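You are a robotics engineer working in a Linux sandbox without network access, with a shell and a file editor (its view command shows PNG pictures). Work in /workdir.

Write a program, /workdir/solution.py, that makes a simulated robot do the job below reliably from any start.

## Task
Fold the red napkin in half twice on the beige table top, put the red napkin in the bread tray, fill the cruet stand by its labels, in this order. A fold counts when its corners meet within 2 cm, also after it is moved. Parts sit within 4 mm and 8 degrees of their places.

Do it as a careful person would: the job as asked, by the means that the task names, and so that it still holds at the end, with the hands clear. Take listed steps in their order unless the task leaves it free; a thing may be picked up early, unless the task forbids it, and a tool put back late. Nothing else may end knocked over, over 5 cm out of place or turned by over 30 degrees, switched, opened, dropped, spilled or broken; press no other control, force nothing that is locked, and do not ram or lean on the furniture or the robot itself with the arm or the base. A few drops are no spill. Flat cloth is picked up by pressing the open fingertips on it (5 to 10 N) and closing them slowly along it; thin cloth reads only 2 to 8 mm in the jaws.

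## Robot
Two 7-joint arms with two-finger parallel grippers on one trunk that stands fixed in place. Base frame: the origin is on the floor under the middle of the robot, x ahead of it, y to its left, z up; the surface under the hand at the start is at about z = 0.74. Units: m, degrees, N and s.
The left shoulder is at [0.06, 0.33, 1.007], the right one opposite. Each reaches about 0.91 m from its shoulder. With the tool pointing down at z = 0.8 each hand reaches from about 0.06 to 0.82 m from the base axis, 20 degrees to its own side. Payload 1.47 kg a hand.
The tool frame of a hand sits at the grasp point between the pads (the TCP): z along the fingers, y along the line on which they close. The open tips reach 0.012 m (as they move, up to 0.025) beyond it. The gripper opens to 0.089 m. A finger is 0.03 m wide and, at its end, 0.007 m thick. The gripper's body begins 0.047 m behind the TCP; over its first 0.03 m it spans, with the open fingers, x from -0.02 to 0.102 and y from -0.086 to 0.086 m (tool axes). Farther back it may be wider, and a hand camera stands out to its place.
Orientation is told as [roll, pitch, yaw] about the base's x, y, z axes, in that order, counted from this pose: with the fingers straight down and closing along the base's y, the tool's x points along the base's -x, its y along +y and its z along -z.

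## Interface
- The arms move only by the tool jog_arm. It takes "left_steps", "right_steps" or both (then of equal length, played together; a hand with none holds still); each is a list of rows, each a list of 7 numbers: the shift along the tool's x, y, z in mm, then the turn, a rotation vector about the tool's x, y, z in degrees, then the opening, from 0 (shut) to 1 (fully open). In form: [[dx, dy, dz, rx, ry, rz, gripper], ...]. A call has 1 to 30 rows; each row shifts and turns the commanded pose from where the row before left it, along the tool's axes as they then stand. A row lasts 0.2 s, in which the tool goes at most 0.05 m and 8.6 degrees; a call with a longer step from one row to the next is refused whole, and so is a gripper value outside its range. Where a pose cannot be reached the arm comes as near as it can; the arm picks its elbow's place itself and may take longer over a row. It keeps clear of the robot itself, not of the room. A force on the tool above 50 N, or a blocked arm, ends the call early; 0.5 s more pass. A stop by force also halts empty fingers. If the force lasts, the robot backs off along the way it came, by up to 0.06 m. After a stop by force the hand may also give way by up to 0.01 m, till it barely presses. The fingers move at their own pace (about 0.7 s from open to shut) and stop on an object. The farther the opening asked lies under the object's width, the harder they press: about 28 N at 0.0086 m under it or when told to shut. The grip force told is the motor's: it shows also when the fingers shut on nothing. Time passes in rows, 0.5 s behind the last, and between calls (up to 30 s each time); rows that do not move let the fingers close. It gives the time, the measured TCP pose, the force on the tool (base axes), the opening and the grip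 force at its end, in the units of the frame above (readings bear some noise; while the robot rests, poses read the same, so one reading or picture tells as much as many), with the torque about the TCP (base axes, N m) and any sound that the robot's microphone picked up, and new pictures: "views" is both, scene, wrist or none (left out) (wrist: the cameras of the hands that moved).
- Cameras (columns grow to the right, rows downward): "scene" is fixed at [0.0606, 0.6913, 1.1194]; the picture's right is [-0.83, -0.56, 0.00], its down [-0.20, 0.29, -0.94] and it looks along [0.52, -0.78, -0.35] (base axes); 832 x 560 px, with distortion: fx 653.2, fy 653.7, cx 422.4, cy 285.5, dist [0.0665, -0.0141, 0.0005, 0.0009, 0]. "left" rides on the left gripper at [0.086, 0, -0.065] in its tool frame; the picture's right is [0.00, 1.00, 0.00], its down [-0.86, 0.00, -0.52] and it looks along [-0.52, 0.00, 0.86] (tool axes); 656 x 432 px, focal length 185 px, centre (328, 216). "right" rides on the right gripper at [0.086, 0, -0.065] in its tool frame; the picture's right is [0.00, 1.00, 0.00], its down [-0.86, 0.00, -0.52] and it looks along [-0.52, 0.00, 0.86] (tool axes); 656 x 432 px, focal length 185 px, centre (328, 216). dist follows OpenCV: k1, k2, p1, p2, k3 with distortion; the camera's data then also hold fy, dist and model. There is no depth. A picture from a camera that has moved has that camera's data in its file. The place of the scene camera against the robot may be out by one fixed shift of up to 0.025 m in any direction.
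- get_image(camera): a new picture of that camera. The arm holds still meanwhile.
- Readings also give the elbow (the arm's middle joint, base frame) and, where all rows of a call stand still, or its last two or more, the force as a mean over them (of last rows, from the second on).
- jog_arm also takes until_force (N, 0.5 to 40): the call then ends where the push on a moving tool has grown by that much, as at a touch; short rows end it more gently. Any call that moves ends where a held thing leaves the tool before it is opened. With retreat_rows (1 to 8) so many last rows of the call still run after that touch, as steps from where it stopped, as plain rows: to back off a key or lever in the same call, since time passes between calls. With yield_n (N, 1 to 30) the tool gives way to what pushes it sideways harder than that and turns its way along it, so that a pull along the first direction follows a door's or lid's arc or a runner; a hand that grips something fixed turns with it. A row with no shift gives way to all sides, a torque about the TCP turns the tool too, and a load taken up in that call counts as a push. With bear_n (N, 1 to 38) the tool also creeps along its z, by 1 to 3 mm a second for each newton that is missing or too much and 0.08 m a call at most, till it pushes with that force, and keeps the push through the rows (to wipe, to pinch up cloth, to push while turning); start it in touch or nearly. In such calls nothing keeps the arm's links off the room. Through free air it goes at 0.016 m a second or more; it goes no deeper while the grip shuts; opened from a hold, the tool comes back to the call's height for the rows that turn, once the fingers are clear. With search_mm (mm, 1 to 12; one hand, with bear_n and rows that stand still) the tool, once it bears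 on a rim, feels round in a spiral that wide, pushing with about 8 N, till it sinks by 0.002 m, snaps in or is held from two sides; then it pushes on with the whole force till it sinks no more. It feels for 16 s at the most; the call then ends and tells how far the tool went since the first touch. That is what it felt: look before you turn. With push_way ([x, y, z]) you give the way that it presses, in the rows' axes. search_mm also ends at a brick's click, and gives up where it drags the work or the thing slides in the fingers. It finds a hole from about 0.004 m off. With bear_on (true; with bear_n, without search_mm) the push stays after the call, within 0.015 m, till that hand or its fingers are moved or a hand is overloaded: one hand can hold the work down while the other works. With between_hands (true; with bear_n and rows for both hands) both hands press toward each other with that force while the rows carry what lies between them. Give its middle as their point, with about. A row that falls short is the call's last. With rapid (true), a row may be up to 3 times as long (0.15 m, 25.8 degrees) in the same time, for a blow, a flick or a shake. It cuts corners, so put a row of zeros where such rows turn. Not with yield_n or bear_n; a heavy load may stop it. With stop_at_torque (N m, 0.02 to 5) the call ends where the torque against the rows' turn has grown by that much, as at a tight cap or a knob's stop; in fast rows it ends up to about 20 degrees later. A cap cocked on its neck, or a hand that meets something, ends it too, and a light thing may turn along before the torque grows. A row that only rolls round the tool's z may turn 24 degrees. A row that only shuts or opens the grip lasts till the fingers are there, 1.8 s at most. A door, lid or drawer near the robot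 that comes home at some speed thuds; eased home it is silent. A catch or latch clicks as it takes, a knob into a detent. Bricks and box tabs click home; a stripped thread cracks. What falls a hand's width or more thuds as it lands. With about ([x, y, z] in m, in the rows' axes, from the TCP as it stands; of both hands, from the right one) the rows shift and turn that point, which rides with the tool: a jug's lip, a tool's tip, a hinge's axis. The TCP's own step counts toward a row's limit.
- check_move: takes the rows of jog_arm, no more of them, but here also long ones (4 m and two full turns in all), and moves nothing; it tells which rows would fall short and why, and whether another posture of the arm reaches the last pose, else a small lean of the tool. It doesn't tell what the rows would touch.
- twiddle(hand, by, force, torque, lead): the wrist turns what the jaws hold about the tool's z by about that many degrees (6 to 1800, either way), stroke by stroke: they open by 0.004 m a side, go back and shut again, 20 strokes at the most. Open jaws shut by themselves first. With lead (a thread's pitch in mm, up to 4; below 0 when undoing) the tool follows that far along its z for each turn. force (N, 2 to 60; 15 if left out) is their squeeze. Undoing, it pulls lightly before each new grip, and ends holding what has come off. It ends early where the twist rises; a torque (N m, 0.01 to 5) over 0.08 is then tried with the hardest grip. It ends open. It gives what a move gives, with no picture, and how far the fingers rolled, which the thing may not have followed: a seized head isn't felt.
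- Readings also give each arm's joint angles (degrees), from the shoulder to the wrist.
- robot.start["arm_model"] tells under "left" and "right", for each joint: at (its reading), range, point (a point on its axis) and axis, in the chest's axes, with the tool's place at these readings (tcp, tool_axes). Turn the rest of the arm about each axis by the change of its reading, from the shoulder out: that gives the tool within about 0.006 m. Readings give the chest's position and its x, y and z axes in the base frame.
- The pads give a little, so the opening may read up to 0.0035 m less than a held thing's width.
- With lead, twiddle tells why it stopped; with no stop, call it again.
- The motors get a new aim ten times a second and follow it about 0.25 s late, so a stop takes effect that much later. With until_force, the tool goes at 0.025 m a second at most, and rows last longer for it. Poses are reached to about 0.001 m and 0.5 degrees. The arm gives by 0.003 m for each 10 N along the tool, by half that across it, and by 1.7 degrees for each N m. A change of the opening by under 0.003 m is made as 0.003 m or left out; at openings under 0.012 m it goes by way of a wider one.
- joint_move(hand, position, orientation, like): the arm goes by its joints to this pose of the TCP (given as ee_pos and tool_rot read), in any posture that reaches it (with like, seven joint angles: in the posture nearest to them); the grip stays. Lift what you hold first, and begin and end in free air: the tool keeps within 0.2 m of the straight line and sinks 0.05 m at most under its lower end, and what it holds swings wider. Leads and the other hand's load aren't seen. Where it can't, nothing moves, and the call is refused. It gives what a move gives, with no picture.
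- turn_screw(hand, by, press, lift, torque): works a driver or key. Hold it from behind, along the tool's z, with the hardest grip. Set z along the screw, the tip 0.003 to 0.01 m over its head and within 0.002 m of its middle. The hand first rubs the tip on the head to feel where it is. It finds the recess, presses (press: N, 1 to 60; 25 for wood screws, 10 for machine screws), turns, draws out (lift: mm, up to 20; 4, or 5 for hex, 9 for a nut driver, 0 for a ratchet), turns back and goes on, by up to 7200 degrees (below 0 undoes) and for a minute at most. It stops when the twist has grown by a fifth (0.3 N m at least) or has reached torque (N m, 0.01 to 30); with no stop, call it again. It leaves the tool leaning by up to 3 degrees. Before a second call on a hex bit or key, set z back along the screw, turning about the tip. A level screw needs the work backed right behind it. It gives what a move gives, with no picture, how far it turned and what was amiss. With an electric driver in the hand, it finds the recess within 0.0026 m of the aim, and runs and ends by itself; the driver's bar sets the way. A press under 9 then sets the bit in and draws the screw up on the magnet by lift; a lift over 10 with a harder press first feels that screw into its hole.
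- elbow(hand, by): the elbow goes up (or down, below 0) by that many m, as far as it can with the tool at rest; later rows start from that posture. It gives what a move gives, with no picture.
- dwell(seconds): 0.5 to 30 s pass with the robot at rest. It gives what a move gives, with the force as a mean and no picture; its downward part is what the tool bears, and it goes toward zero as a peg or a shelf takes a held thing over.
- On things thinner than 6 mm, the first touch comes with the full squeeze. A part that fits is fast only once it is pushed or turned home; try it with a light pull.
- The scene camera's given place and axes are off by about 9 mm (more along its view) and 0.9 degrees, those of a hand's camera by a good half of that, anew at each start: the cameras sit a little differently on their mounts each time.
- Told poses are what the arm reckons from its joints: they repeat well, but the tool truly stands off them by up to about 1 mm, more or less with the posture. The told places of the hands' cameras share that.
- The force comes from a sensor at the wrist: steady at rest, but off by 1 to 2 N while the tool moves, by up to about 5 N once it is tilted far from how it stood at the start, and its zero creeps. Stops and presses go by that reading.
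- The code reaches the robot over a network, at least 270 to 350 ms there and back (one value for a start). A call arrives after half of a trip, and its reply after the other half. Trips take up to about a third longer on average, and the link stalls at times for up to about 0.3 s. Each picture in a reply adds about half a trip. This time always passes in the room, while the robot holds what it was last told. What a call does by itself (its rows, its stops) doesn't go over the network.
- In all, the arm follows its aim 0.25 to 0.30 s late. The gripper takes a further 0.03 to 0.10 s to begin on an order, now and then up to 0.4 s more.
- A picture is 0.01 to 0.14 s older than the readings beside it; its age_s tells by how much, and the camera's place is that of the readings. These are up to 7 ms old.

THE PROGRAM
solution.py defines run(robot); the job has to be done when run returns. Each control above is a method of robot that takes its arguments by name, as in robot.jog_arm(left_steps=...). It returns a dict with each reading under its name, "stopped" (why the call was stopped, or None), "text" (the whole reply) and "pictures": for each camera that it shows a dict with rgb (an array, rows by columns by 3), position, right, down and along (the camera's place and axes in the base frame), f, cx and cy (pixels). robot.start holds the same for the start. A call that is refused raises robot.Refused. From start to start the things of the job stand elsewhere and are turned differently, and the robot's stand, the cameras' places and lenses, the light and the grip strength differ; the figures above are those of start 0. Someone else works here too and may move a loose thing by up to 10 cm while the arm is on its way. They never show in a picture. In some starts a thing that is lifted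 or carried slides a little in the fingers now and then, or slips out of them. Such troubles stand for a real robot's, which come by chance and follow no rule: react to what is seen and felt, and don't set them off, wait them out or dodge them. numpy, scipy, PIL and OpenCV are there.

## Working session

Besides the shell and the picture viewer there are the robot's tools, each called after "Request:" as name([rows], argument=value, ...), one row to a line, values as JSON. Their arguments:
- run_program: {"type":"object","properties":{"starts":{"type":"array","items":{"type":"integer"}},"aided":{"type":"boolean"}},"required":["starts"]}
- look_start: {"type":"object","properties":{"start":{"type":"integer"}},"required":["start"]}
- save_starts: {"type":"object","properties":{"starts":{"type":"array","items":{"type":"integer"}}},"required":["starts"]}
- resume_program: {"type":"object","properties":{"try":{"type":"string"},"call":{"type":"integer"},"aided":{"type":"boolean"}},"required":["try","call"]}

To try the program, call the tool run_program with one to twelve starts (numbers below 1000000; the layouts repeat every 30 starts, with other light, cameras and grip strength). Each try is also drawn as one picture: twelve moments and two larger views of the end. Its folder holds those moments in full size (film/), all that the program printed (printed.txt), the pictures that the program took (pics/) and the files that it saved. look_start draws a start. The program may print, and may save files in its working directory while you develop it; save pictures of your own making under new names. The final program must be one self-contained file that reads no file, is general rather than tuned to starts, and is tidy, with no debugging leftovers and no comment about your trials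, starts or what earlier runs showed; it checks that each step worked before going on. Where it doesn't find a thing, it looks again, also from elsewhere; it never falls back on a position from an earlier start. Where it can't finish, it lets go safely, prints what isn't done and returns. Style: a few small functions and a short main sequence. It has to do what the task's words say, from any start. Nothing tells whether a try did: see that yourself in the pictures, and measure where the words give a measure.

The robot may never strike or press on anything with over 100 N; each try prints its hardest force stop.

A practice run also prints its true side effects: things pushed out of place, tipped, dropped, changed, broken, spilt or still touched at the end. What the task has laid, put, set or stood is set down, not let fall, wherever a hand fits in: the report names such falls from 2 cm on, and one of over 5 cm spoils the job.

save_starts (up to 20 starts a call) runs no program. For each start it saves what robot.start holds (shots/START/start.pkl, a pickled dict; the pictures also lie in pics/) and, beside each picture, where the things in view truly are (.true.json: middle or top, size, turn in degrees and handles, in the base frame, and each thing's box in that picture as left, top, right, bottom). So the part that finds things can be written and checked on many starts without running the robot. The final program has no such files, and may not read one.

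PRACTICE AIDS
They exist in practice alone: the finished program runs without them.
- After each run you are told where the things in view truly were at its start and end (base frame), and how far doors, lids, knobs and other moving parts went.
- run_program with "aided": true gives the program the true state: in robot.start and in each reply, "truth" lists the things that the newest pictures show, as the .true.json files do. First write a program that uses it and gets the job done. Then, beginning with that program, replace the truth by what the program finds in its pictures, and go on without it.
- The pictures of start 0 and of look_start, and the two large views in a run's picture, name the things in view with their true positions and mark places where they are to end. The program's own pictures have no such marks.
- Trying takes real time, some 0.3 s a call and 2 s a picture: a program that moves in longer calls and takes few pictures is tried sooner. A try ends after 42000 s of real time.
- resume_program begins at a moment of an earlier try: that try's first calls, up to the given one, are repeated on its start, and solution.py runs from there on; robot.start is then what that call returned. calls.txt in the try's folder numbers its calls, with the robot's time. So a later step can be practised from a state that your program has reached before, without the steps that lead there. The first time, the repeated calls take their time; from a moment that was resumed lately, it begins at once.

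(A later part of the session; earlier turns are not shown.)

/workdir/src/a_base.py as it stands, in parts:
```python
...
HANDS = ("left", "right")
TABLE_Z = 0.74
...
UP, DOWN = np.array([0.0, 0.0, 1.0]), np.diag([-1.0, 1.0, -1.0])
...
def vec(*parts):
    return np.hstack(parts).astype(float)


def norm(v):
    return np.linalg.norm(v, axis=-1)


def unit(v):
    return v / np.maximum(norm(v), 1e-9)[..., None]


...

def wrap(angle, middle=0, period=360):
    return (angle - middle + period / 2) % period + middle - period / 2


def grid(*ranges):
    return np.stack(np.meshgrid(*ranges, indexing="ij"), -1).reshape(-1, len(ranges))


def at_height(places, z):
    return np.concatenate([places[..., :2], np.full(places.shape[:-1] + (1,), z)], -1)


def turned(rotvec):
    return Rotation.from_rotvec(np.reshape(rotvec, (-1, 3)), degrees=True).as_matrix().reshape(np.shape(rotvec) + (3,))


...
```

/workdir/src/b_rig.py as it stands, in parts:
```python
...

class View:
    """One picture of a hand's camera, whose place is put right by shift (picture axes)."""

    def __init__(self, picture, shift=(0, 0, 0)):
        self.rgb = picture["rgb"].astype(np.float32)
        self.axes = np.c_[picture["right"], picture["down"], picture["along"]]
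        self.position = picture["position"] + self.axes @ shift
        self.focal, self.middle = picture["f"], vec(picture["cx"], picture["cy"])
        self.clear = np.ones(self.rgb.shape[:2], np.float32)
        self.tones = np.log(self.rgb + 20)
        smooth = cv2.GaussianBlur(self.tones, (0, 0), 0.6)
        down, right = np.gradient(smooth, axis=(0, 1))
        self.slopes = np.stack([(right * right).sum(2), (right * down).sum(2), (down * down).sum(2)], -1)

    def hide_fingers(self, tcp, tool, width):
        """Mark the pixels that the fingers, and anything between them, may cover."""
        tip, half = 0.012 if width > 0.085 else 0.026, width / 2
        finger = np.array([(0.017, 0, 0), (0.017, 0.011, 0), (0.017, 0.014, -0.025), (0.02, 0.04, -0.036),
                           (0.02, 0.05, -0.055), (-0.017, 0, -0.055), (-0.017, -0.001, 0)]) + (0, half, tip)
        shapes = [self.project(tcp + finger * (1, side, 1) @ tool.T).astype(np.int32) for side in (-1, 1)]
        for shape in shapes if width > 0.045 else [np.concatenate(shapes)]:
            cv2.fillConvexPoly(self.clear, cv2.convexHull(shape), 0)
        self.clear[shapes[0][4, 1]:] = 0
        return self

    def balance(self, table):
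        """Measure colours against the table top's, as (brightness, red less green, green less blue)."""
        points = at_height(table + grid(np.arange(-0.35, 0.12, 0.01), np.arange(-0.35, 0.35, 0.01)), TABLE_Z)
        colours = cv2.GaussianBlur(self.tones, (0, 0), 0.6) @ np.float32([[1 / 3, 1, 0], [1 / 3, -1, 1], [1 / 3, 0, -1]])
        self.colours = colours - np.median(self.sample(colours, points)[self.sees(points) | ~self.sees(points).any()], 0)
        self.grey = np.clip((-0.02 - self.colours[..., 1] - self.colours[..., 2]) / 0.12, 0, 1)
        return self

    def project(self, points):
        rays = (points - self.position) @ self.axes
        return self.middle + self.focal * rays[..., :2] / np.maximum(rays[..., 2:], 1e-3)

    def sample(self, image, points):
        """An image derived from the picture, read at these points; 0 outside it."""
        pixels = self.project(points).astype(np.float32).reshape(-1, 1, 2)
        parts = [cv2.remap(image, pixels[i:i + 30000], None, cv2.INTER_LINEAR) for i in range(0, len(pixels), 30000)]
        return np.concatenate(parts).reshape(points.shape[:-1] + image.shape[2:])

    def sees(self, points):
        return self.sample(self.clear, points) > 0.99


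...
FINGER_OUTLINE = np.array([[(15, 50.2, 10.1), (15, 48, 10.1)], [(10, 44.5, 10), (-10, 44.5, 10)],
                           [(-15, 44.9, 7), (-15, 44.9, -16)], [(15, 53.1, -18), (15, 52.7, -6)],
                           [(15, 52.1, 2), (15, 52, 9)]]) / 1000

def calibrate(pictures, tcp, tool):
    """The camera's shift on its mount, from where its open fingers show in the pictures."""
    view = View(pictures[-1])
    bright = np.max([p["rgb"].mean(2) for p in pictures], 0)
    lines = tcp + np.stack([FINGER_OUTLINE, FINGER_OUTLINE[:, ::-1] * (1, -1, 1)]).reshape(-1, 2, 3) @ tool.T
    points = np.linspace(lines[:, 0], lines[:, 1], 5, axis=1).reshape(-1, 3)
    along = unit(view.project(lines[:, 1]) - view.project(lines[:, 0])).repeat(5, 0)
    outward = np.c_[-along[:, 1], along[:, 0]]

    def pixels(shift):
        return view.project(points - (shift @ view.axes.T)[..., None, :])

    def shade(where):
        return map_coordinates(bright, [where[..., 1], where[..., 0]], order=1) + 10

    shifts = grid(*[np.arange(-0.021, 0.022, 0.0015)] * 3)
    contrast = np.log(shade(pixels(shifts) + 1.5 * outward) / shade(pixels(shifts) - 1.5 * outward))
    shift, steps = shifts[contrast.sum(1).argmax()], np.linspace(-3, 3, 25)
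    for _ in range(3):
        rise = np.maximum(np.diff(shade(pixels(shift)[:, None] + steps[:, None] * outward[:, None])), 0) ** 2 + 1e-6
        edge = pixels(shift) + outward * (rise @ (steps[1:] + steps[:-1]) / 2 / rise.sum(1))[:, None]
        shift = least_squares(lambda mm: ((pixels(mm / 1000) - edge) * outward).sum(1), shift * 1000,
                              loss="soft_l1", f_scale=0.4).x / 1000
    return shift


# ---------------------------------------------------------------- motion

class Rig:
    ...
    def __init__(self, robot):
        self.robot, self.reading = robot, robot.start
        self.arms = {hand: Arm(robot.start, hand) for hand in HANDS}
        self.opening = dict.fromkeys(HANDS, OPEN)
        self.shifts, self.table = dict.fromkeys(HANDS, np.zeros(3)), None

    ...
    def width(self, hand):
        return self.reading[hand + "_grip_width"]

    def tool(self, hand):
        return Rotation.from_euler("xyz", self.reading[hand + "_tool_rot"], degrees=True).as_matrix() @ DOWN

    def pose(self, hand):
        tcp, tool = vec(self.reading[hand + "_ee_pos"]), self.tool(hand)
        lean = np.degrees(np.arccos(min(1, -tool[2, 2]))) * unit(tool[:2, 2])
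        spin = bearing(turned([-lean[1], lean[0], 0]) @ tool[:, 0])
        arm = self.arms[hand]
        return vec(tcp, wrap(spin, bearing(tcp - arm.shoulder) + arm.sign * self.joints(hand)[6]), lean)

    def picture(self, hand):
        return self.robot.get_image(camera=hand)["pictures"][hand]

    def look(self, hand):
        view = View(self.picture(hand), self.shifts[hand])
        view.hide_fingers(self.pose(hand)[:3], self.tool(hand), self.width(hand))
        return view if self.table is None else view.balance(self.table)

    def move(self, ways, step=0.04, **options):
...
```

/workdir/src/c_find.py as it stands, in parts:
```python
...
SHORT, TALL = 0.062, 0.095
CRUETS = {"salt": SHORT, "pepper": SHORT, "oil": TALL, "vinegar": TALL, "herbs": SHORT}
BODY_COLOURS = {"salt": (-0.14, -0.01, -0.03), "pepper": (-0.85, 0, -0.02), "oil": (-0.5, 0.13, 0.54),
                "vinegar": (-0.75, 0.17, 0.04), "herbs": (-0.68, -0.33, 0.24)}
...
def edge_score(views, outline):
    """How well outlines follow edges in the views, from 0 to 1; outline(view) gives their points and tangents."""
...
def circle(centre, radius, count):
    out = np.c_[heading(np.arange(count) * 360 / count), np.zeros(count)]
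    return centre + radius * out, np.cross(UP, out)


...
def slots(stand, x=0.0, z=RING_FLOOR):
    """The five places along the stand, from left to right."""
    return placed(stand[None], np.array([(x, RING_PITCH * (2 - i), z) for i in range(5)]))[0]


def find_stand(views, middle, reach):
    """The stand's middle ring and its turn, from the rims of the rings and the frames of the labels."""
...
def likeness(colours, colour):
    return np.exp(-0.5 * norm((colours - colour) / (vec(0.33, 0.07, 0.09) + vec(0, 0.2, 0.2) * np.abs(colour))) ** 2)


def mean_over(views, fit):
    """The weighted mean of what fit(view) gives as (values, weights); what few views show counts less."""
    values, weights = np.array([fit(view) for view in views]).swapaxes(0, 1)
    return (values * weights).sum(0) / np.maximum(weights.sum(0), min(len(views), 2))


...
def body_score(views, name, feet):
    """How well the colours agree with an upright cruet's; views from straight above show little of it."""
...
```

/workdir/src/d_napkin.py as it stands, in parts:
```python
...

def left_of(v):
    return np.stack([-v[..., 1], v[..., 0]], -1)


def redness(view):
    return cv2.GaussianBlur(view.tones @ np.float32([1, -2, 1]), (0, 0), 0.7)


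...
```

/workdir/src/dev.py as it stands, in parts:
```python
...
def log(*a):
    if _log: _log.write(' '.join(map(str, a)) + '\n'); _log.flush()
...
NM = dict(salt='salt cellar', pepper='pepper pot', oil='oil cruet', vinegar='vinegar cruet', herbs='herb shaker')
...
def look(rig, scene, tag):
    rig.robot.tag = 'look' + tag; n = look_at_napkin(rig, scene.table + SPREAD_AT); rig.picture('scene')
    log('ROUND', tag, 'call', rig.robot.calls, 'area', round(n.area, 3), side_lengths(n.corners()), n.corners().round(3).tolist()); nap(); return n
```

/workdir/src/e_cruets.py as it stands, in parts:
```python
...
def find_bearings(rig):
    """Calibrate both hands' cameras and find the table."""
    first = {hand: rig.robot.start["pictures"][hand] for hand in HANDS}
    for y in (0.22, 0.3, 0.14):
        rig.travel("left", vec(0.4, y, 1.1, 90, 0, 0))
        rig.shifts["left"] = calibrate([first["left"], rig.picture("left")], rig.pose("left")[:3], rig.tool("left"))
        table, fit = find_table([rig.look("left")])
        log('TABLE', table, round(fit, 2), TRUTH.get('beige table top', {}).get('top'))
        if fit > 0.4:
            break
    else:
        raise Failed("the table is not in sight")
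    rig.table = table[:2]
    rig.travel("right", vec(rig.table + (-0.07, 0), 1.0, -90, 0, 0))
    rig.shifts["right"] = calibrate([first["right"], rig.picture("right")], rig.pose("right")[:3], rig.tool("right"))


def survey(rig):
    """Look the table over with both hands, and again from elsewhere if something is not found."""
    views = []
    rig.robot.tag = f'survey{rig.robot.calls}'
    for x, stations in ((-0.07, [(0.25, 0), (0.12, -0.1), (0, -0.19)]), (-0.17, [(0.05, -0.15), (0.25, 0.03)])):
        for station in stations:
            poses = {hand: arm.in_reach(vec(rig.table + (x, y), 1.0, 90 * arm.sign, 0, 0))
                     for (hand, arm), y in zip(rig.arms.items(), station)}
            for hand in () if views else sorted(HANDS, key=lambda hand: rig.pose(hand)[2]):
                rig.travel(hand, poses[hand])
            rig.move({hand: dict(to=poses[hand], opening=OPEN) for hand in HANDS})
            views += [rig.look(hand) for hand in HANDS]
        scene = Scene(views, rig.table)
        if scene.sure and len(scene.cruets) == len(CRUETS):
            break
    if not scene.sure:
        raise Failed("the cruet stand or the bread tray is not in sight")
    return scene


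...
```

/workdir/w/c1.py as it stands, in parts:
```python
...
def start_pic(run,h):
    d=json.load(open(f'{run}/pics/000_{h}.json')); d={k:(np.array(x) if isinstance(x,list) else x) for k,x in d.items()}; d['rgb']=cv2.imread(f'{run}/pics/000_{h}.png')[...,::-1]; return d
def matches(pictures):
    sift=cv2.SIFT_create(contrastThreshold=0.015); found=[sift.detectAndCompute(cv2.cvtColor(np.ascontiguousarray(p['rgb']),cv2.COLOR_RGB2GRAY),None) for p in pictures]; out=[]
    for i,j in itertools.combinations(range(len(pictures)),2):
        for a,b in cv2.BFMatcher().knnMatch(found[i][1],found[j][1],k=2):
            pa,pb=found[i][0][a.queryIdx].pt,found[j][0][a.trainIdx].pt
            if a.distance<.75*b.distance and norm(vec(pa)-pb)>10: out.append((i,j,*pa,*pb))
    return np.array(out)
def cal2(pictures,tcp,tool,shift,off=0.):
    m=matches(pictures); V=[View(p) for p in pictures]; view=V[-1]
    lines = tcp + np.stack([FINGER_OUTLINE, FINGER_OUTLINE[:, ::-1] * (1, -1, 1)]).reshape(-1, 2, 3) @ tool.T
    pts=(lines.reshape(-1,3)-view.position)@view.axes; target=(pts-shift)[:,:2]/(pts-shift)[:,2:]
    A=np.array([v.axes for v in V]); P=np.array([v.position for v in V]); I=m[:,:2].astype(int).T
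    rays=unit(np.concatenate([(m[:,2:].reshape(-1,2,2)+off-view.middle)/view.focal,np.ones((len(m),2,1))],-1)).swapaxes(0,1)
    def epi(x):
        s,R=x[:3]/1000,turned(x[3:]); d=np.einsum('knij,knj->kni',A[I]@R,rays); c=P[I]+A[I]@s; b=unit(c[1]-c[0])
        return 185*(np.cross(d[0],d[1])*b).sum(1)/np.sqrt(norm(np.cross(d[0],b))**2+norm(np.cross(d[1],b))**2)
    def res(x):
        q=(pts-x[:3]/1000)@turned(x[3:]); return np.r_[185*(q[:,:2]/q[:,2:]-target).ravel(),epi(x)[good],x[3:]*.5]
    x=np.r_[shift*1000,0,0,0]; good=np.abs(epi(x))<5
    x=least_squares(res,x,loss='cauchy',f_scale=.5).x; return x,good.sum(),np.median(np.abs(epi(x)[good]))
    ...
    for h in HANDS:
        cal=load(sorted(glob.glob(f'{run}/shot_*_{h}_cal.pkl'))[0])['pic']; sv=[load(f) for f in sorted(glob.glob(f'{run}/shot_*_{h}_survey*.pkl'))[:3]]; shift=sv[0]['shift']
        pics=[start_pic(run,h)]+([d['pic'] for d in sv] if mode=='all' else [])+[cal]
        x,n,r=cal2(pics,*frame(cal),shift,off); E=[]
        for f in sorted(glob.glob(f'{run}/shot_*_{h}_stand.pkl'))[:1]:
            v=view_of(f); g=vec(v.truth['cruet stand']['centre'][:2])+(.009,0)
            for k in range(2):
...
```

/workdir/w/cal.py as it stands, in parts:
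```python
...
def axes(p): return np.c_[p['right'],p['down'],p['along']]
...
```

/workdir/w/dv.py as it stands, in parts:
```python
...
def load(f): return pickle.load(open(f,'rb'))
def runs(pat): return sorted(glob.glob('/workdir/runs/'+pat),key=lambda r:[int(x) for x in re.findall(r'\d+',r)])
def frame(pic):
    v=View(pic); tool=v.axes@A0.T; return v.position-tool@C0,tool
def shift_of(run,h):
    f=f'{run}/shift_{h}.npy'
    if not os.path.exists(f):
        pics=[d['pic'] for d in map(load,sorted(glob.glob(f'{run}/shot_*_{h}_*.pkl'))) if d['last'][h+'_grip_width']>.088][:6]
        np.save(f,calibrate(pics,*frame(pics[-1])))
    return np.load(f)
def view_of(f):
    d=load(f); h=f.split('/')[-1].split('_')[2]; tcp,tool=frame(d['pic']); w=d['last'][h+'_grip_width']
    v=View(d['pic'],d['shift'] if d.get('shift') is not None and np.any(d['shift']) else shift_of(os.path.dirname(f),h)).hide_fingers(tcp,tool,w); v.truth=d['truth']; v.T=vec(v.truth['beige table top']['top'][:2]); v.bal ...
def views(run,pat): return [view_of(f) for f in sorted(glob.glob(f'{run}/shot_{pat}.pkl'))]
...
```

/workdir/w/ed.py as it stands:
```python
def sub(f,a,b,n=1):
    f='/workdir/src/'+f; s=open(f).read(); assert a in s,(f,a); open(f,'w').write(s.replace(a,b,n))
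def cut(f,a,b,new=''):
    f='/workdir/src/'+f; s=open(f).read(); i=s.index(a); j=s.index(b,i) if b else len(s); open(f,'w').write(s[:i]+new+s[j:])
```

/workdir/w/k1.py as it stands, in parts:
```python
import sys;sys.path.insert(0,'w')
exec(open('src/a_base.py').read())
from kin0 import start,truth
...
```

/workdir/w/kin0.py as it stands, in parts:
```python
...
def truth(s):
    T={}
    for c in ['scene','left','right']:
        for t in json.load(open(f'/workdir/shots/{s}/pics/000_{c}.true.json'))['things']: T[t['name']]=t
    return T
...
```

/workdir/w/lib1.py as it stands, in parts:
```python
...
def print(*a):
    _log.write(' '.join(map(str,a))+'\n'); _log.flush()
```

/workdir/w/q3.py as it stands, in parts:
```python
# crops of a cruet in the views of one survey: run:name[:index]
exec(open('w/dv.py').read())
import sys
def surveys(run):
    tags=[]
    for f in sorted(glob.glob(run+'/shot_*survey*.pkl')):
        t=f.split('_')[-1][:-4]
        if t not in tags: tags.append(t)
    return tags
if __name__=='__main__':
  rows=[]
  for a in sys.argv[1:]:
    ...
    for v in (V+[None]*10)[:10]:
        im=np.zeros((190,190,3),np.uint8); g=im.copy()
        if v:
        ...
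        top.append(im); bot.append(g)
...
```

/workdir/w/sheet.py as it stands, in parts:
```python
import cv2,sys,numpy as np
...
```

View /workdir/w/a.jpg

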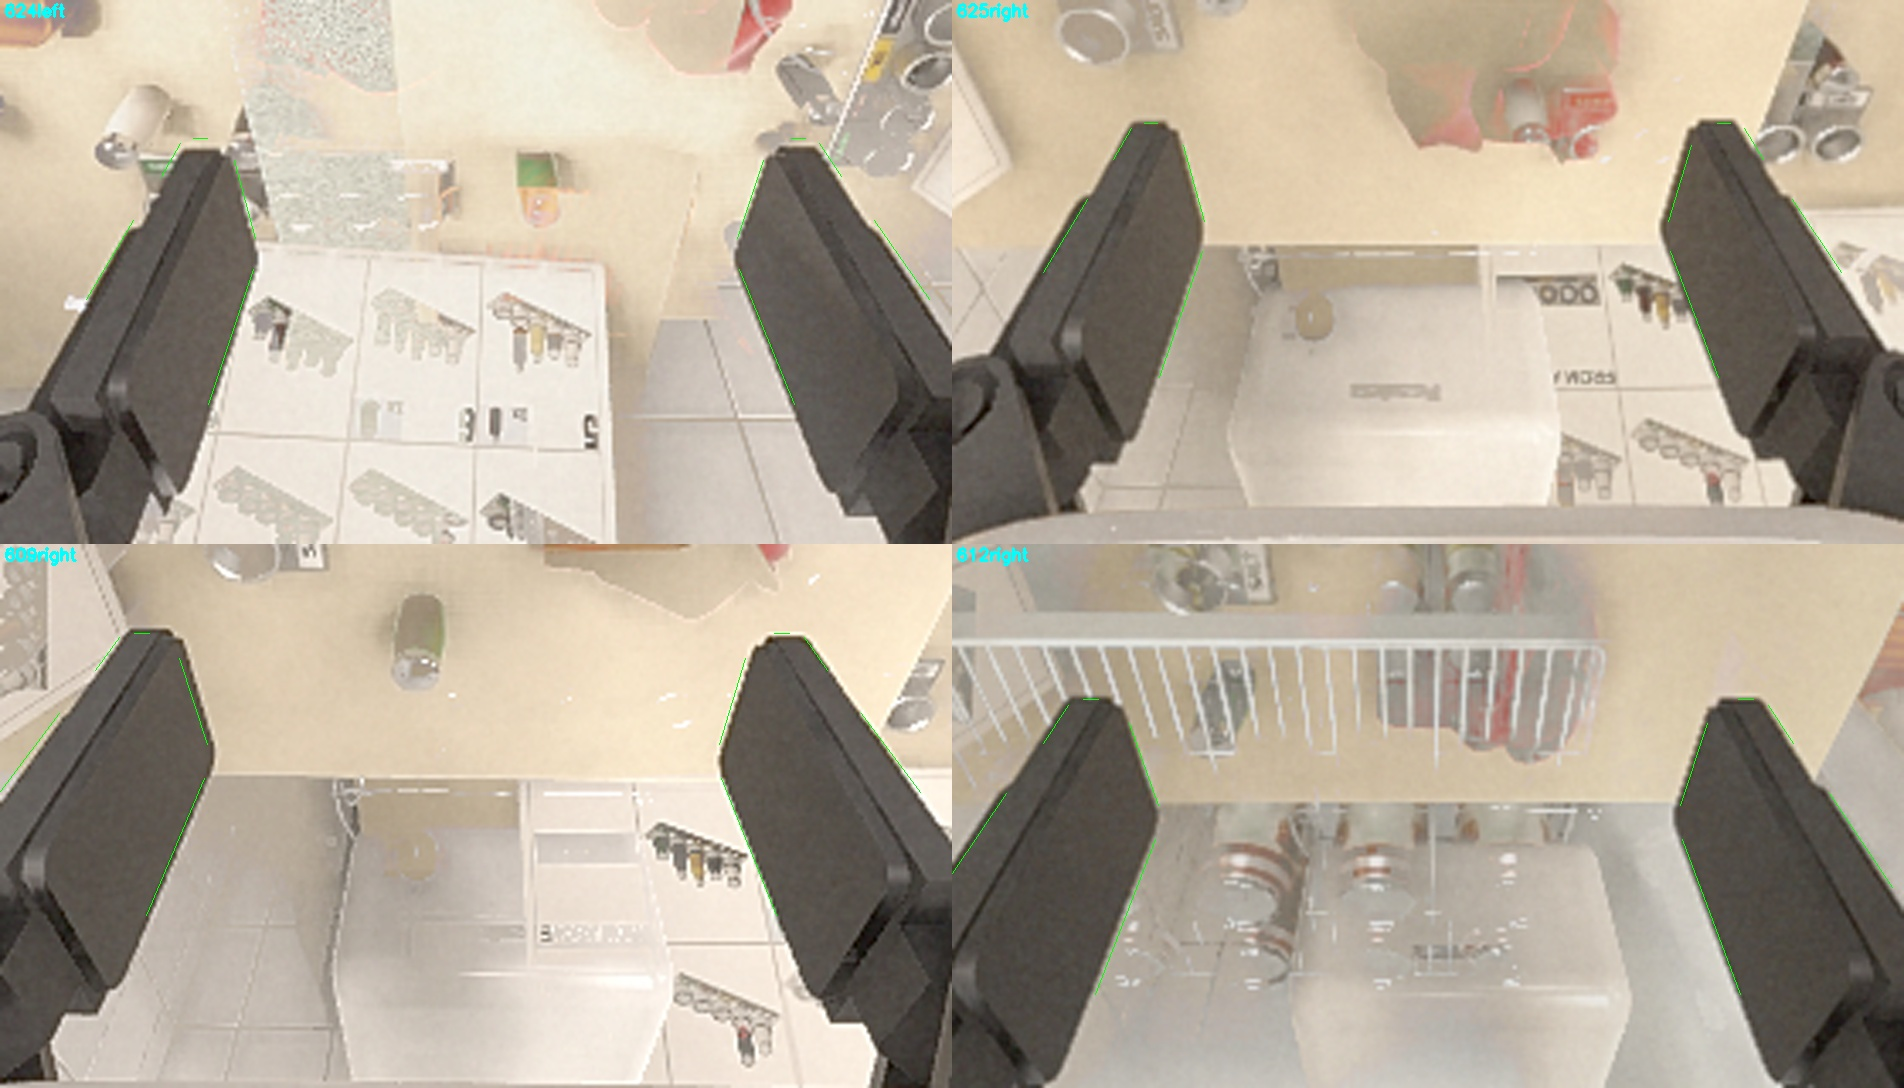

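```bash
cd /workdir; cat > w/c3.py <<'E'
__name__='x'; exec(open('w/c1.py').read())
def calib(pictures, tcp, tool, use_epi, prior):
    view = View(pictures[-1])
    bright = np.max([p["rgb"].mean(2) for p in pictures], 0)
    lines = tcp + np.stack([FINGER_OUTLINE, FINGER_OUTLINE[:, ::-1] * (1, -1, 1)]).reshape(-1, 2, 3) @ tool.T
    points = (np.linspace(lines[:, 0], lines[:, 1], 5, axis=1).reshape(-1, 3)-view.position)@view.axes
    along = unit(view.project(lines[:, 1]) - view.project(lines[:, 0])).repeat(5, 0)
    outward = np.c_[-along[:, 1], along[:, 0]]
    def pixels(x):
        rays=(points - x[...,None,:3]/1000)@turned(x[...,3:]); return view.middle+view.focal*rays[...,:2]/rays[...,2:]
    def shade(where):
        return map_coordinates(bright, [where[..., 1], where[..., 0]], order=1) + 10
    X = grid(*[np.arange(-21, 22, 1.5)] * 3,[0],[0],[0])
    contrast = np.log(shade(pixels(X) + 1.5 * outward) / shade(pixels(X) - 1.5 * outward))
    x, steps = X[contrast.sum(1).argmax()], np.linspace(-3.5, 3.5, 29)
    if use_epi:
        m=matches(pictures); V=[View(p) for p in pictures]; A=np.array([v.axes for v in V]); P=np.array([v.position for v in V]); I=m[:,:2].astype(int).T
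        rays=unit(np.concatenate([(m[:,2:].reshape(-1,2,2)-view.middle)/view.focal,np.ones((len(m),2,1))],-1)).swapaxes(0,1)
    def epi(x):
        if not use_epi: return np.zeros(0)
        s,R=x[:3]/1000,turned(x[3:]); d=np.einsum('knij,knj->kni',A[I]@R,rays); c=P[I]+A[I]@s; b=unit(c[1]-c[0])
        return use_epi*185*(np.cross(d[0],d[1])*b).sum(1)/np.sqrt(norm(np.cross(d[0],b))**2+norm(np.cross(d[1],b))**2)
    for _ in range(5):
        rise = np.maximum(np.diff(np.log(shade(pixels(x)[:, None] + steps[:, None] * outward[:, None]))), 0) ** 2 + 1e-9
        edge = pixels(x) + outward * (rise @ (steps[1:] + steps[:-1]) / 2 / rise.sum(1))[:, None]
        r = least_squares(lambda x: np.r_[((pixels(x) - edge) * outward).sum(1),epi(x),prior*x[3:]], x, loss="cauchy" if use_epi else 'soft_l1', f_scale=0.5); x=r.x
    return x, r.fun[:50]
MODES=[('f',0,.7),('f',0,2),('all',1,.7),('all',.3,.7),('two',1,.7)]
ALL=[];RES=[]
for run in runs('029*'):
    for h in HANDS:
        cal=load(sorted(glob.glob(f'{run}/shot_*_{h}_cal.pkl'))[0])['pic']; sv=[load(f) for f in sorted(glob.glob(f'{run}/shot_*_{h}_survey*.pkl'))[:3]]
        fs=sorted(glob.glob(f'{run}/shot_*_{h}_stand.pkl'))[:1]
        if not fs: continue
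        v=view_of(fs[0]); g=vec(v.truth['cruet stand']['centre'][:2])+(.009,0); p=load(fs[0])['pic']; A0_=v.axes.copy(); E=[]
        for mode,ue,pr in MODES:
            pics=[start_pic(run,h)]+([d['pic'] for d in sv] if mode!='two' else [])+[cal]
            x,res=calib(pics,*frame(cal),ue,pr); v.position=p['position']+A0_@x[:3]/1000; v.axes=A0_@turned(x[3:])
            st,s=find_stand([v],vec(g,0),(.006,.006,3)); E.append(vec(1000*(st[:2]-g),st[2]))
            if mode=='all' and ue==1: RES.append(res); xx=x
        ALL.append(E); print(run[-3:],h[0],xx.round(2),np.round(E,1)[:,:2].tolist())
ALL=np.array(ALL); print(ALL.mean(0),ALL.std(0)); print(np.mean(RES,0).reshape(2,5,5).round(1),np.std(RES,0).mean())
E
python3 w/c3.py
```

```text
600 l [ 2.07  2.29  1.52 -0.4  -0.41 -0.1 ] [[-1.5, -0.4], [-0.8, -0.6], [-1.2, 0.4], [-1.5, 0.0], [-1.8, 0.4]]
600 r [-2.65  5.41 -7.49  0.2   0.34  0.11] [[-0.5, 1.4], [-0.5, 1.0], [0.0, 0.4], [-0.3, 0.6], [0.0, 0.3]]
605 l [-4.91  2.05 -6.75 -0.03  0.4   0.38] [[-0.5, 1.5], [-0.8, 1.2], [-0.8, 0.8], [-1.0, 0.8], [-0.3, 0.8]]
605 r [-0.79 -0.34  1.15  0.15  0.14 -0.12] [[0.7, 1.2], [0.5, 1.2], [0.8, 1.2], [0.7, 1.2], [0.3, 1.2]]
609 l [-2.5   1.61 -1.83 -0.84 -0.38  0.48] [[0.0, 1.9], [1.2, 1.5], [-1.0, 2.0], [-0.8, 1.6], [0.8, 1.8]]
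609 r [ 0.42  6.38  4.14 -0.   -0.06 -0.56] [[-3.5, 0.3], [-1.8, 0.0], [1.0, 0.0], [0.8, 0.0], [0.0, 0.3]]
612 l [ 1.97 -0.87  3.03 -0.04 -0.08 -0.12] [[-0.3, 0.0], [-0.6, 0.3], [-0.5, 0.0], [-0.7, 0.0], [-1.5, 0.3]]
612 r [ 0.6  -2.78  6.65  0.14  0.22 -0.18] [[0.3, 2.2], [0.0, 2.2], [0.3, 1.9], [0.6, 2.1], [-0.3, 2.3]]
613 l [-4.44  0.15  3.96 -0.09  0.35  0.12] [[-1.0, 1.4], [-0.3, 1.4], [-0.3, 0.4], [-0.8, 0.8], [0.3, 0.3]]
613 r [-4.98 -1.97 -0.23 -0.62  0.13  0.28] [[2.0, 2.0], [1.8, 2.3], [0.0, 1.5], [0.3, 1.8], [2.2, 2.3]]
614 l [-1.92  0.09  2.08  0.1   0.5   0.25] [[-0.8, 0.8], [-0.8, 0.8], [0.0, 0.5], [-0.3, 0.5], [-0.3, 0.5]]
614 r [-0.51 -5.92  4.49 -0.19 -0.44 -0.07] [[1.8, 1.1], [0.8, 0.5], [-0.3, 0.9], [0.0, 0.8], [-0.8, 0.4]]
617 l [  0.22 -10.29  -3.76   0.26   0.46  -0.03] [[4.0, 0.0], [1.2, 0.8], [-1.2, 1.5], [-1.5, 0.9], [-1.5, 1.8]]
617 r [-0.86 -2.97 -3.16  0.24 -0.03 -0.18] [[1.8, 1.0], [0.0, 1.2], [-0.3, 1.2], [-0.1, 1.4], [-0.1, 1.4]]
619 l [-1.42 -2.93  2.24  0.11 -0.06  0.24] [[0.3, 0.8], [-0.3, 0.4], [0.0, 0.8], [-0.3, 0.4], [-1.0, 0.7]]
619 r [-0.89  1.09 -4.23 -0.45 -0.45  0.09] [[1.8, 1.1], [1.5, 0.8], [0.3, 1.8], [0.3, 2.1], [3.7, 2.0]]
621 l [-2.56 -0.57  6.35 -0.17  0.64 -0.04] [[-1.5, 1.1], [-0.8, 0.8], [-0.4, 0.3], [-0.4, 0.3], [0.0, 1.1]]
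621 r [ 2.33 -3.31  7.62  0.21  0.15  0.07] [[-0.3, 0.8], [-0.3, 1.1], [0.3, 0.8], [0.0, 1.1], [-0.3, 1.1]]
624 l [-4.2  -4.63 -1.93 -0.16 -0.12  0.29] [[2.6, 3.8], [1.0, 3.4], [0.0, 3.0], [0.5, 3.3], [1.5, 3.3]]
625 l [ -7.47   0.31 -12.12   0.02  -0.25   0.07] [[2.0, 1.1], [0.5, -0.3], [0.3, 0.0], [0.0, -0.3], [0.8, 0.0]]
625 r [-2.61 -1.29 -6.96 -0.14  0.33 -0.02] [[1.5, 2.7], [0.3, 2.8], [-0.8, 2.6], [-0.8, 2.2], [0.5, 3.0]]
628 r [-0.2   4.61 -4.95 -0.43  0.26 -0.22] [[-1.0, 1.2], [-0.3, 1.5], [-1.2, 1.1], [-1.2, 1.2], [-1.0, 1.2]]
[[ 0.361  1.207 -0.119]
 [ 0.075  1.098 -0.106]
 [-0.225  1.043  0.034]
 [-0.3    1.03   0.003]
 [ 0.048  1.193 -0.075]] [[1.653 0.911 0.425]
 [0.874 0.946 0.369]
 [0.608 0.806 0.352]
 [0.663 0.87  0.329]
 [1.238 0.904 0.394]]
[[[-0.1 -0.1 -0.1 -0.  -0. ]
  [ 0.   0.   0.1  0.1  0.1]
  [ 0.3  0.3  0.4  0.4  0.3]
  [ 0.4  0.3  0.1 -0.   0.3]
  [ 0.2  0.2  0.2  0.2  0.1]]

 [[-0.  -0.  -0.1 -0.1 -0.1]
  [ 0.1  0.1  0.1  0.1  0.1]
  [ 0.2  0.2  0.2  0.3  0.2]
  [ 0.1 -0.4 -0.3 -0.1  0.1]
  [ 0.2  0.2  0.3  0.3  0.3]]] 0.279658988836365
```

```bash
cd /workdir; python3 - <<'E'
exec(open('w/ed.py').read())
cut('b_rig.py','class View:','    def hide_fingers','''class View:
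    """One picture of a hand's camera, put right by how the camera sits on its mount (mm and degrees, picture axes)."""

    def __init__(self, picture, mount=np.zeros(6)):
        axes = np.c_[picture["right"], picture["down"], picture["along"]]
        self.position, self.axes = picture["position"] + axes @ mount[:3] / 1000, axes @ turned(mount[3:])
        self.focal, self.middle = picture["f"], vec(picture["cx"], picture["cy"]) - 0.5
        self.rgb = picture["rgb"].astype(np.float32)
        self.clear = np.ones(self.rgb.shape[:2], np.float32)
        self.tones = cv2.GaussianBlur(np.log(self.rgb + 20), (0, 0), 0.6)
        self.warmth = self.tones[..., 0] - self.tones[..., 2]
        down, right = np.gradient(self.tones, axis=(0, 1))
        self.slopes = np.stack([(right * right).sum(2), (right * down).sum(2), (down * down).sum(2)], -1)

''')
cut('b_rig.py','    def balance','    def project','''    def balance(self, table):
        """Measure colours against the table top's, as (brightness, red less green, green less blue)."""
        points = at_height(table + grid(np.arange(-0.35, 0.12, 0.01), np.arange(-0.35, 0.35, 0.01)), TABLE_Z)
        colours = self.tones @ np.float32([[1 / 3, 1, 0], [1 / 3, -1, 1], [1 / 3, 0, -1]])
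        self.colours = colours - np.median(self.sample(colours, points)[self.sees(points)], 0)
        return self

''')
cut('b_rig.py','def calibrate(','# ---------------------------------------------------------------- motion','''def calibrate(pictures, tcp, tool):
    """How the camera sits on its mount, from where its open fingers show in the pictures."""
    view = View(pictures[-1])
    bright = np.max([p["rgb"].mean(2) for p in pictures], 0)
    lines = tcp + np.stack([FINGER_OUTLINE, FINGER_OUTLINE[:, ::-1] * (1, -1, 1)]).reshape(-1, 2, 3) @ tool.T
    points = (np.linspace(lines[:, 0], lines[:, 1], 5, axis=1).reshape(-1, 3) - view.position) @ view.axes
    outward = left_of(unit(view.project(lines[:, 1]) - view.project(lines[:, 0]))).repeat(5, 0)

    def pixels(mount):
        rays = (points - mount[..., None, :3] / 1000) @ turned(mount[..., 3:])
        return view.middle + view.focal * rays[..., :2] / rays[..., 2:]

    def shade(where):
        return np.log(map_coordinates(bright, [where[..., 1], where[..., 0]], order=1) + 10)

    mounts, steps = grid(*[np.arange(-21, 22, 1.5)] * 3, *[[0]] * 3), np.linspace(-3.5, 3.5, 29)
    mount = mounts[(shade(pixels(mounts) + 1.5 * outward) - shade(pixels(mounts) - 1.5 * outward)).sum(1).argmax()]
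    for _ in range(5):
        rise = np.maximum(np.diff(shade(pixels(mount)[:, None] + steps[:, None] * outward[:, None])), 0) ** 2 + 1e-9
        edge = pixels(mount) + outward * (rise @ (steps[1:] + steps[:-1]) / 2 / rise.sum(1))[:, None]
        mount = least_squares(lambda guess: np.r_[((pixels(guess) - edge) * outward).sum(1), (4, 2, 1.5) * guess[3:]],
                              mount, loss="soft_l1", f_scale=0.5).x
    return mount


''')
sub('b_rig.py','self.shifts, self.table = dict.fromkeys(HANDS, np.zeros(3)), None','self.mounts, self.table = dict.fromkeys(HANDS, np.zeros(6)), None')
sub('b_rig.py','''        view = View(self.picture(hand), self.shifts[hand])
        view.hide_fingers(self.pose(hand)[:3], self.tool(hand), self.width(hand))
        return view if self.table is None else view.balance(self.table)
''','''        view = View(self.picture(hand), self.mounts[hand])
        return view.hide_fingers(self.pose(hand)[:3], self.tool(hand), self.width(hand))
''')
cut('d_napkin.py','def left_of','def redness')
sub('d_napkin.py','return cv2.GaussianBlur(view.tones @ np.float32([1, -2, 1]), (0, 0), 0.7)','return view.tones @ np.float32([1, -2, 1])')
sub('a_base.py','def wrap(','''def left_of(v):
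    return np.stack([-v[..., 1], v[..., 0]], -1)


def wrap(''')
sub('e_cruets.py','rig.shifts','rig.mounts',9)
sub('e_cruets.py','views += [rig.look(hand) for hand in HANDS]','views += [rig.look(hand).balance(rig.table) for hand in HANDS]')
sub('dev.py','rig.shifts','rig.mounts',99)
s=open('w/dv.py').read()
s=s.replace("f=f'{run}/shift_{h}.npy'","f=f'{run}/mount_{h}.npy'").replace("d['shift'] if d.get('shift') is not None and np.any(d['shift']) else","d['shift'] if d.get('shift') is not None and np.size(d['shift'])==6 and np.any(d['shift']) else").replace("for d in map(load,sorted(glob.glob(f'{run}/shot_*_{h}_*.pkl'))) if","for d in map(load,sorted(glob.glob(f'{run}/shot_*_{h}_*.pkl'))[:12]) if").replace("; v.balance(v.T)","; 'survey' in f and v.balance(v.T)")
open('w/dv.py','w').write(s)
E
cat > w/c4.py <<'E'
exec(open('w/dv.py').read()); E=[]
for run in runs('029*'):
    for h in HANDS:
        for f in sorted(glob.glob(f'{run}/shot_*_{h}_stand.pkl'))[:1]:
            v=view_of(f); g=vec(v.truth['cruet stand']['centre'][:2])+(.009,0); st,s=find_stand([v],vec(g,0),(.006,.006,3)); E.append(vec(1000*(st[:2]-g),st[2],h=='left'))
E=np.array(E); print(E[E[:,3]==1].mean(0),E[E[:,3]==0].mean(0),E.std(0),np.abs(E).max(0))
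E
python3 w/c4.py
cat > w/v11.py <<'E'
__name__='x'; exec(open('w/q3.py').read())
ring,tan=circle(0,1,10)
def features(V,name,feet):
    H=CRUETS[name]; r=.0135 if H==SHORT else .0085; c=feet[:,None]+(H-.0045)*UP; out=[]
    for v in V:
        pin,pout=c+(r-.003)*ring,c+(r+.003)*ring; seen=v.sees(np.concatenate([pin,pout],1)).all(1)
        wi,wo=v.sample(v.warmth,pin),v.sample(v.warmth,pout); ci=v.sample(v.colours,c+.5*r*ring)
        tow=unit(v.position-feet-.04*UP)*(1,1,0); pb=(feet+.014*unit(tow))[:,None]+np.outer(vec(.32,.46,.6)*H,UP); cb=v.sample(v.colours,pb)
        ob=np.clip(4*norm(tow)-.5,0,1); sb=v.sees(pb).all(1)
        side=np.cross(UP,unit(tow)); ps=(feet[:,None,None]+np.outer((-1,1),(1,1,1))[:,None]*.0155*side[:,None,None]+np.outer(vec(.25,.4,.55)*H,UP)).reshape(len(feet),6,3)
        near=np.clip((.33/norm(v.position-feet))**2,0,1)
        out.append([np.tanh((wo-wi)/.12).mean(1),np.clip((-.02-ci[...,1]-ci[...,2])/.12,0,1).mean(1),edge_score([v],lambda _:(c+r*ring,tan)),likeness(cb,BODY_COLOURS[name]).mean(1),edge_score([v],lambda _:(ps,UP+0*ps)),seen,sb*ob,near])
    return np.array(out,np.float32)
D=[]
for run in runs('029*')+runs('007*'):
    S=surveys(run); S=sorted(set([S[0],S[len(S)//2],S[-1]]))
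    for tag in S:
        V=views(run,'*_'+tag)[:6]; T=V[0].T; tr=V[-1].truth; st=find_stand(V,vec(T+(.05,.03),0),(.03,.03,8))[0]
        feet = at_height(T + grid(np.arange(-0.36, 0.21, 0.004), np.arange(-0.345, 0.35, 0.004)), TABLE_Z)
        feet = np.concatenate([feet[norm(feet[:, None] - slots(st)).min(1) > 0.032], slots(st)])
        for n in CRUETS:
            pre=body_score(V,n,feet)*mean_over(V,lambda v:(np.clip(-(v.sample(v.colours,feet+(CRUETS[n]-.004)*UP)[:,1:].sum(1))/.12,.05,1),v.sees(feet+CRUETS[n]*UP)))
            d=norm(feet[:,:2]-tr[NM[n]]['centre'][:2]); keep=np.unique(np.r_[np.argsort(-pre)[:1500],np.flatnonzero(d<.007),len(feet)-1-np.arange(5)])
            do=np.min([norm(feet[keep,:2]-tr[NM[m]]['centre'][:2]) for m in NM if m!=n],0)
            D.append((run[-7:]+tag,n,feet[keep]-vec(T,0),d[keep],do,features(V,n,feet[keep]),(pre>pre[d<.007].max(initial=0)).sum()))
pickle.dump(D,open('/tmp/feat.pkl','wb')); print(len(D),sorted(x[-1] for x in D)[-10:])
E
time python3 w/v11.py
```

```text
[-0.477  0.764 -0.061  1.   ] [ 0.123  0.955 -0.191  0.   ] [0.804 0.88  0.377 0.5  ] [1.95  3.45  1.125 1.   ]
230 [np.int64(886), np.int64(937), np.int64(972), np.int64(987), np.int64(1014), np.int64(1049), np.int64(1059), np.int64(1062), np.int64(1221), np.int64(1610)]
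real	2m14.321s
user	2m10.511s
sys	0m2.933s
```

```bash
cd /workdir; cat > w/v12.py <<'E'
exec(open('w/dv.py').read())
from scipy.optimize import minimize
D=load('/tmp/feat.pkl')
def agg(F,usenear):
    seen,sb,near=F[:,5],F[:,6],(F[:,7] if usenear else 1+0*F[:,7])
    m=lambda x,w,k=2:(x*w).sum(0)/np.maximum(w.sum(0),k*(.5 if usenear else 1))
    return np.stack([m(F[:,0],seen*near),m(F[:,1],seen*near),m(F[:,2],seen*near),m(F[:,3],sb*near),m(F[:,4],sb*near)],1)
def fit(X,cols,names):
    items=[(x[:,cols],d[3],d[4],list(CRUETS).index(d[1])) for x,d in zip(X,D) if d[1] in names and (d[3]<.007).any()]
    def parts(w):
        P=np.array([(x[d<.007]@w[:len(cols)]).max() for x,d,do,k in items]); N=np.array([(x[(d>.025)&(do>.025)]@w[:len(cols)]).max() for x,d,do,k in items]); return P,N
    def loss(w):
        P,N=parts(w); return np.logaddexp(0,8*(1-P)/.3+1).mean()+np.logaddexp(0,8*(N-1)/.3+1).mean()
    w=minimize(loss,np.ones(len(cols))*2/len(cols),method='Nelder-Mead',options=dict(maxfev=500)).x; P,N=parts(w)
    print(names,cols,w.round(2),'pos',np.sort(P)[:4].round(2),np.median(P).round(2),'neg',np.sort(N)[-4:].round(2),np.median(N).round(2))
for un in (0,1):
    X=[agg(d[5],un) for d in D]; print('near',un)
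    for names in (['salt'],['pepper'],['herbs'],['oil','vinegar'],list(CRUETS)):
        for cols in ([0,1,2,3,4],[0,1,2,3]): fit(X,cols,names)
E
python3 w/v12.py
```

```text
near 0
['salt'] [0, 1, 2, 3, 4] [ 3945.68 -1339.17   279.06  -887.57   735.82] pos [ 37.82  82.46  85.71 161.76] 959.98 neg [-172.56  -35.35  -33.76  -32.06] -419.23
['salt'] [0, 1, 2, 3] [ 4.22 -0.46 -0.73 -0.1 ] pos [1.06 1.14 1.15 1.22] 1.96 neg [0.8  0.81 0.91 0.94] 0.64
['pepper'] [0, 1, 2, 3, 4] [1.09 0.12 0.34 0.82 0.07] pos [1.12 1.18 1.19 1.28] 1.59 neg [0.78 0.8  0.85 0.86] 0.71
['pepper'] [0, 1, 2, 3] [1.11 0.11 0.4  0.84] pos [1.12 1.18 1.19 1.28] 1.6 neg [0.79 0.8  0.84 0.86] 0.71
['herbs'] [0, 1, 2, 3, 4] [ 1.94 -0.44 -0.27  1.69  0.41] pos [1.26 1.34 1.49 1.54] 2.14 neg [0.66 0.68 0.69 0.73] 0.54
['herbs'] [0, 1, 2, 3] [ 2.17 -0.34 -0.6   1.9 ] pos [1.27 1.28 1.47 1.49] 2.15 neg [0.67 0.7  0.7  0.75] 0.5
['oil', 'vinegar'] [0, 1, 2, 3, 4] [ 1.24  0.16 -0.72  0.2   1.01] pos [1.15 1.18 1.19 1.23] 1.63 neg [0.77 0.78 0.81 0.82] 0.67
['oil', 'vinegar'] [0, 1, 2, 3] [ 1.81  0.15 -1.05  0.83] pos [1.01 1.1  1.12 1.13] 1.76 neg [0.88 0.88 0.91 0.91] 0.72
['salt', 'pepper', 'oil', 'vinegar', 'herbs'] [0, 1, 2, 3, 4] [ 1.21 -0.02  0.31  0.39  0.69] pos [1.05 1.06 1.06 1.07] 1.58 neg [0.92 0.93 0.93 0.93] 0.69
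['salt', 'pepper', 'oil', 'vinegar', 'herbs'] [0, 1, 2, 3] [ 1.83 -0.12  0.26  0.5 ] pos [0.84 0.85 0.89 0.93] 1.64 neg [0.95 0.96 0.96 1.04] 0.73
near 1
['salt'] [0, 1, 2, 3, 4] [ 1310.35  -251.19 -1001.18  -239.14   134.46] pos [40.89 60.62 84.55 84.59] 201.85 neg [-60.73 -59.33 -45.15 -32.57] -143.83
['salt'] [0, 1, 2, 3] [2428.69 -653.82   35.15 -762.  ] pos [ 30.41 146.56 202.14 207.8 ] 435.89 neg [-131.92 -111.45 -101.31  -29.84] -333.94
['pepper'] [0, 1, 2, 3, 4] [1.02 0.18 0.41 0.74 0.  ] pos [1.13 1.25 1.27 1.29] 1.6 neg [0.78 0.78 0.82 0.84] 0.7
['pepper'] [0, 1, 2, 3] [1.02 0.18 0.41 0.74] pos [1.13 1.25 1.27 1.29] 1.6 neg [0.78 0.78 0.82 0.84] 0.7
['herbs'] [0, 1, 2, 3, 4] [ 2.33 -0.45  0.05  1.62 -0.3 ] pos [1.3  1.35 1.36 1.41] 2.11 neg [0.63 0.67 0.68 0.72] 0.47
['herbs'] [0, 1, 2, 3] [ 2.61 -0.59 -1.    2.06] pos [1.29 1.32 1.4  1.44] 2.21 neg [0.68 0.7  0.7  0.71] 0.42
['oil', 'vinegar'] [0, 1, 2, 3, 4] [0.88 0.04 0.12 0.32 0.85] pos [1.22 1.23 1.25 1.27] 1.5 neg [0.74 0.75 0.75 0.77] 0.61
['oil', 'vinegar'] [0, 1, 2, 3] [ 1.28  0.1  -0.17  0.78] pos [1.15 1.18 1.19 1.2 ] 1.54 neg [0.8  0.82 0.82 0.84] 0.67
['salt', 'pepper', 'oil', 'vinegar', 'herbs'] [0, 1, 2, 3, 4] [1.25 0.14 0.06 0.3  0.52] pos [1.04 1.04 1.04 1.11] 1.56 neg [0.88 0.89 0.9  0.93] 0.7
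['salt', 'pepper', 'oil', 'vinegar', 'herbs'] [0, 1, 2, 3] [1.5  0.09 0.2  0.36] pos [0.98 0.99 1.02 1.02] 1.52 neg [0.92 0.92 0.94 0.95] 0.71
```

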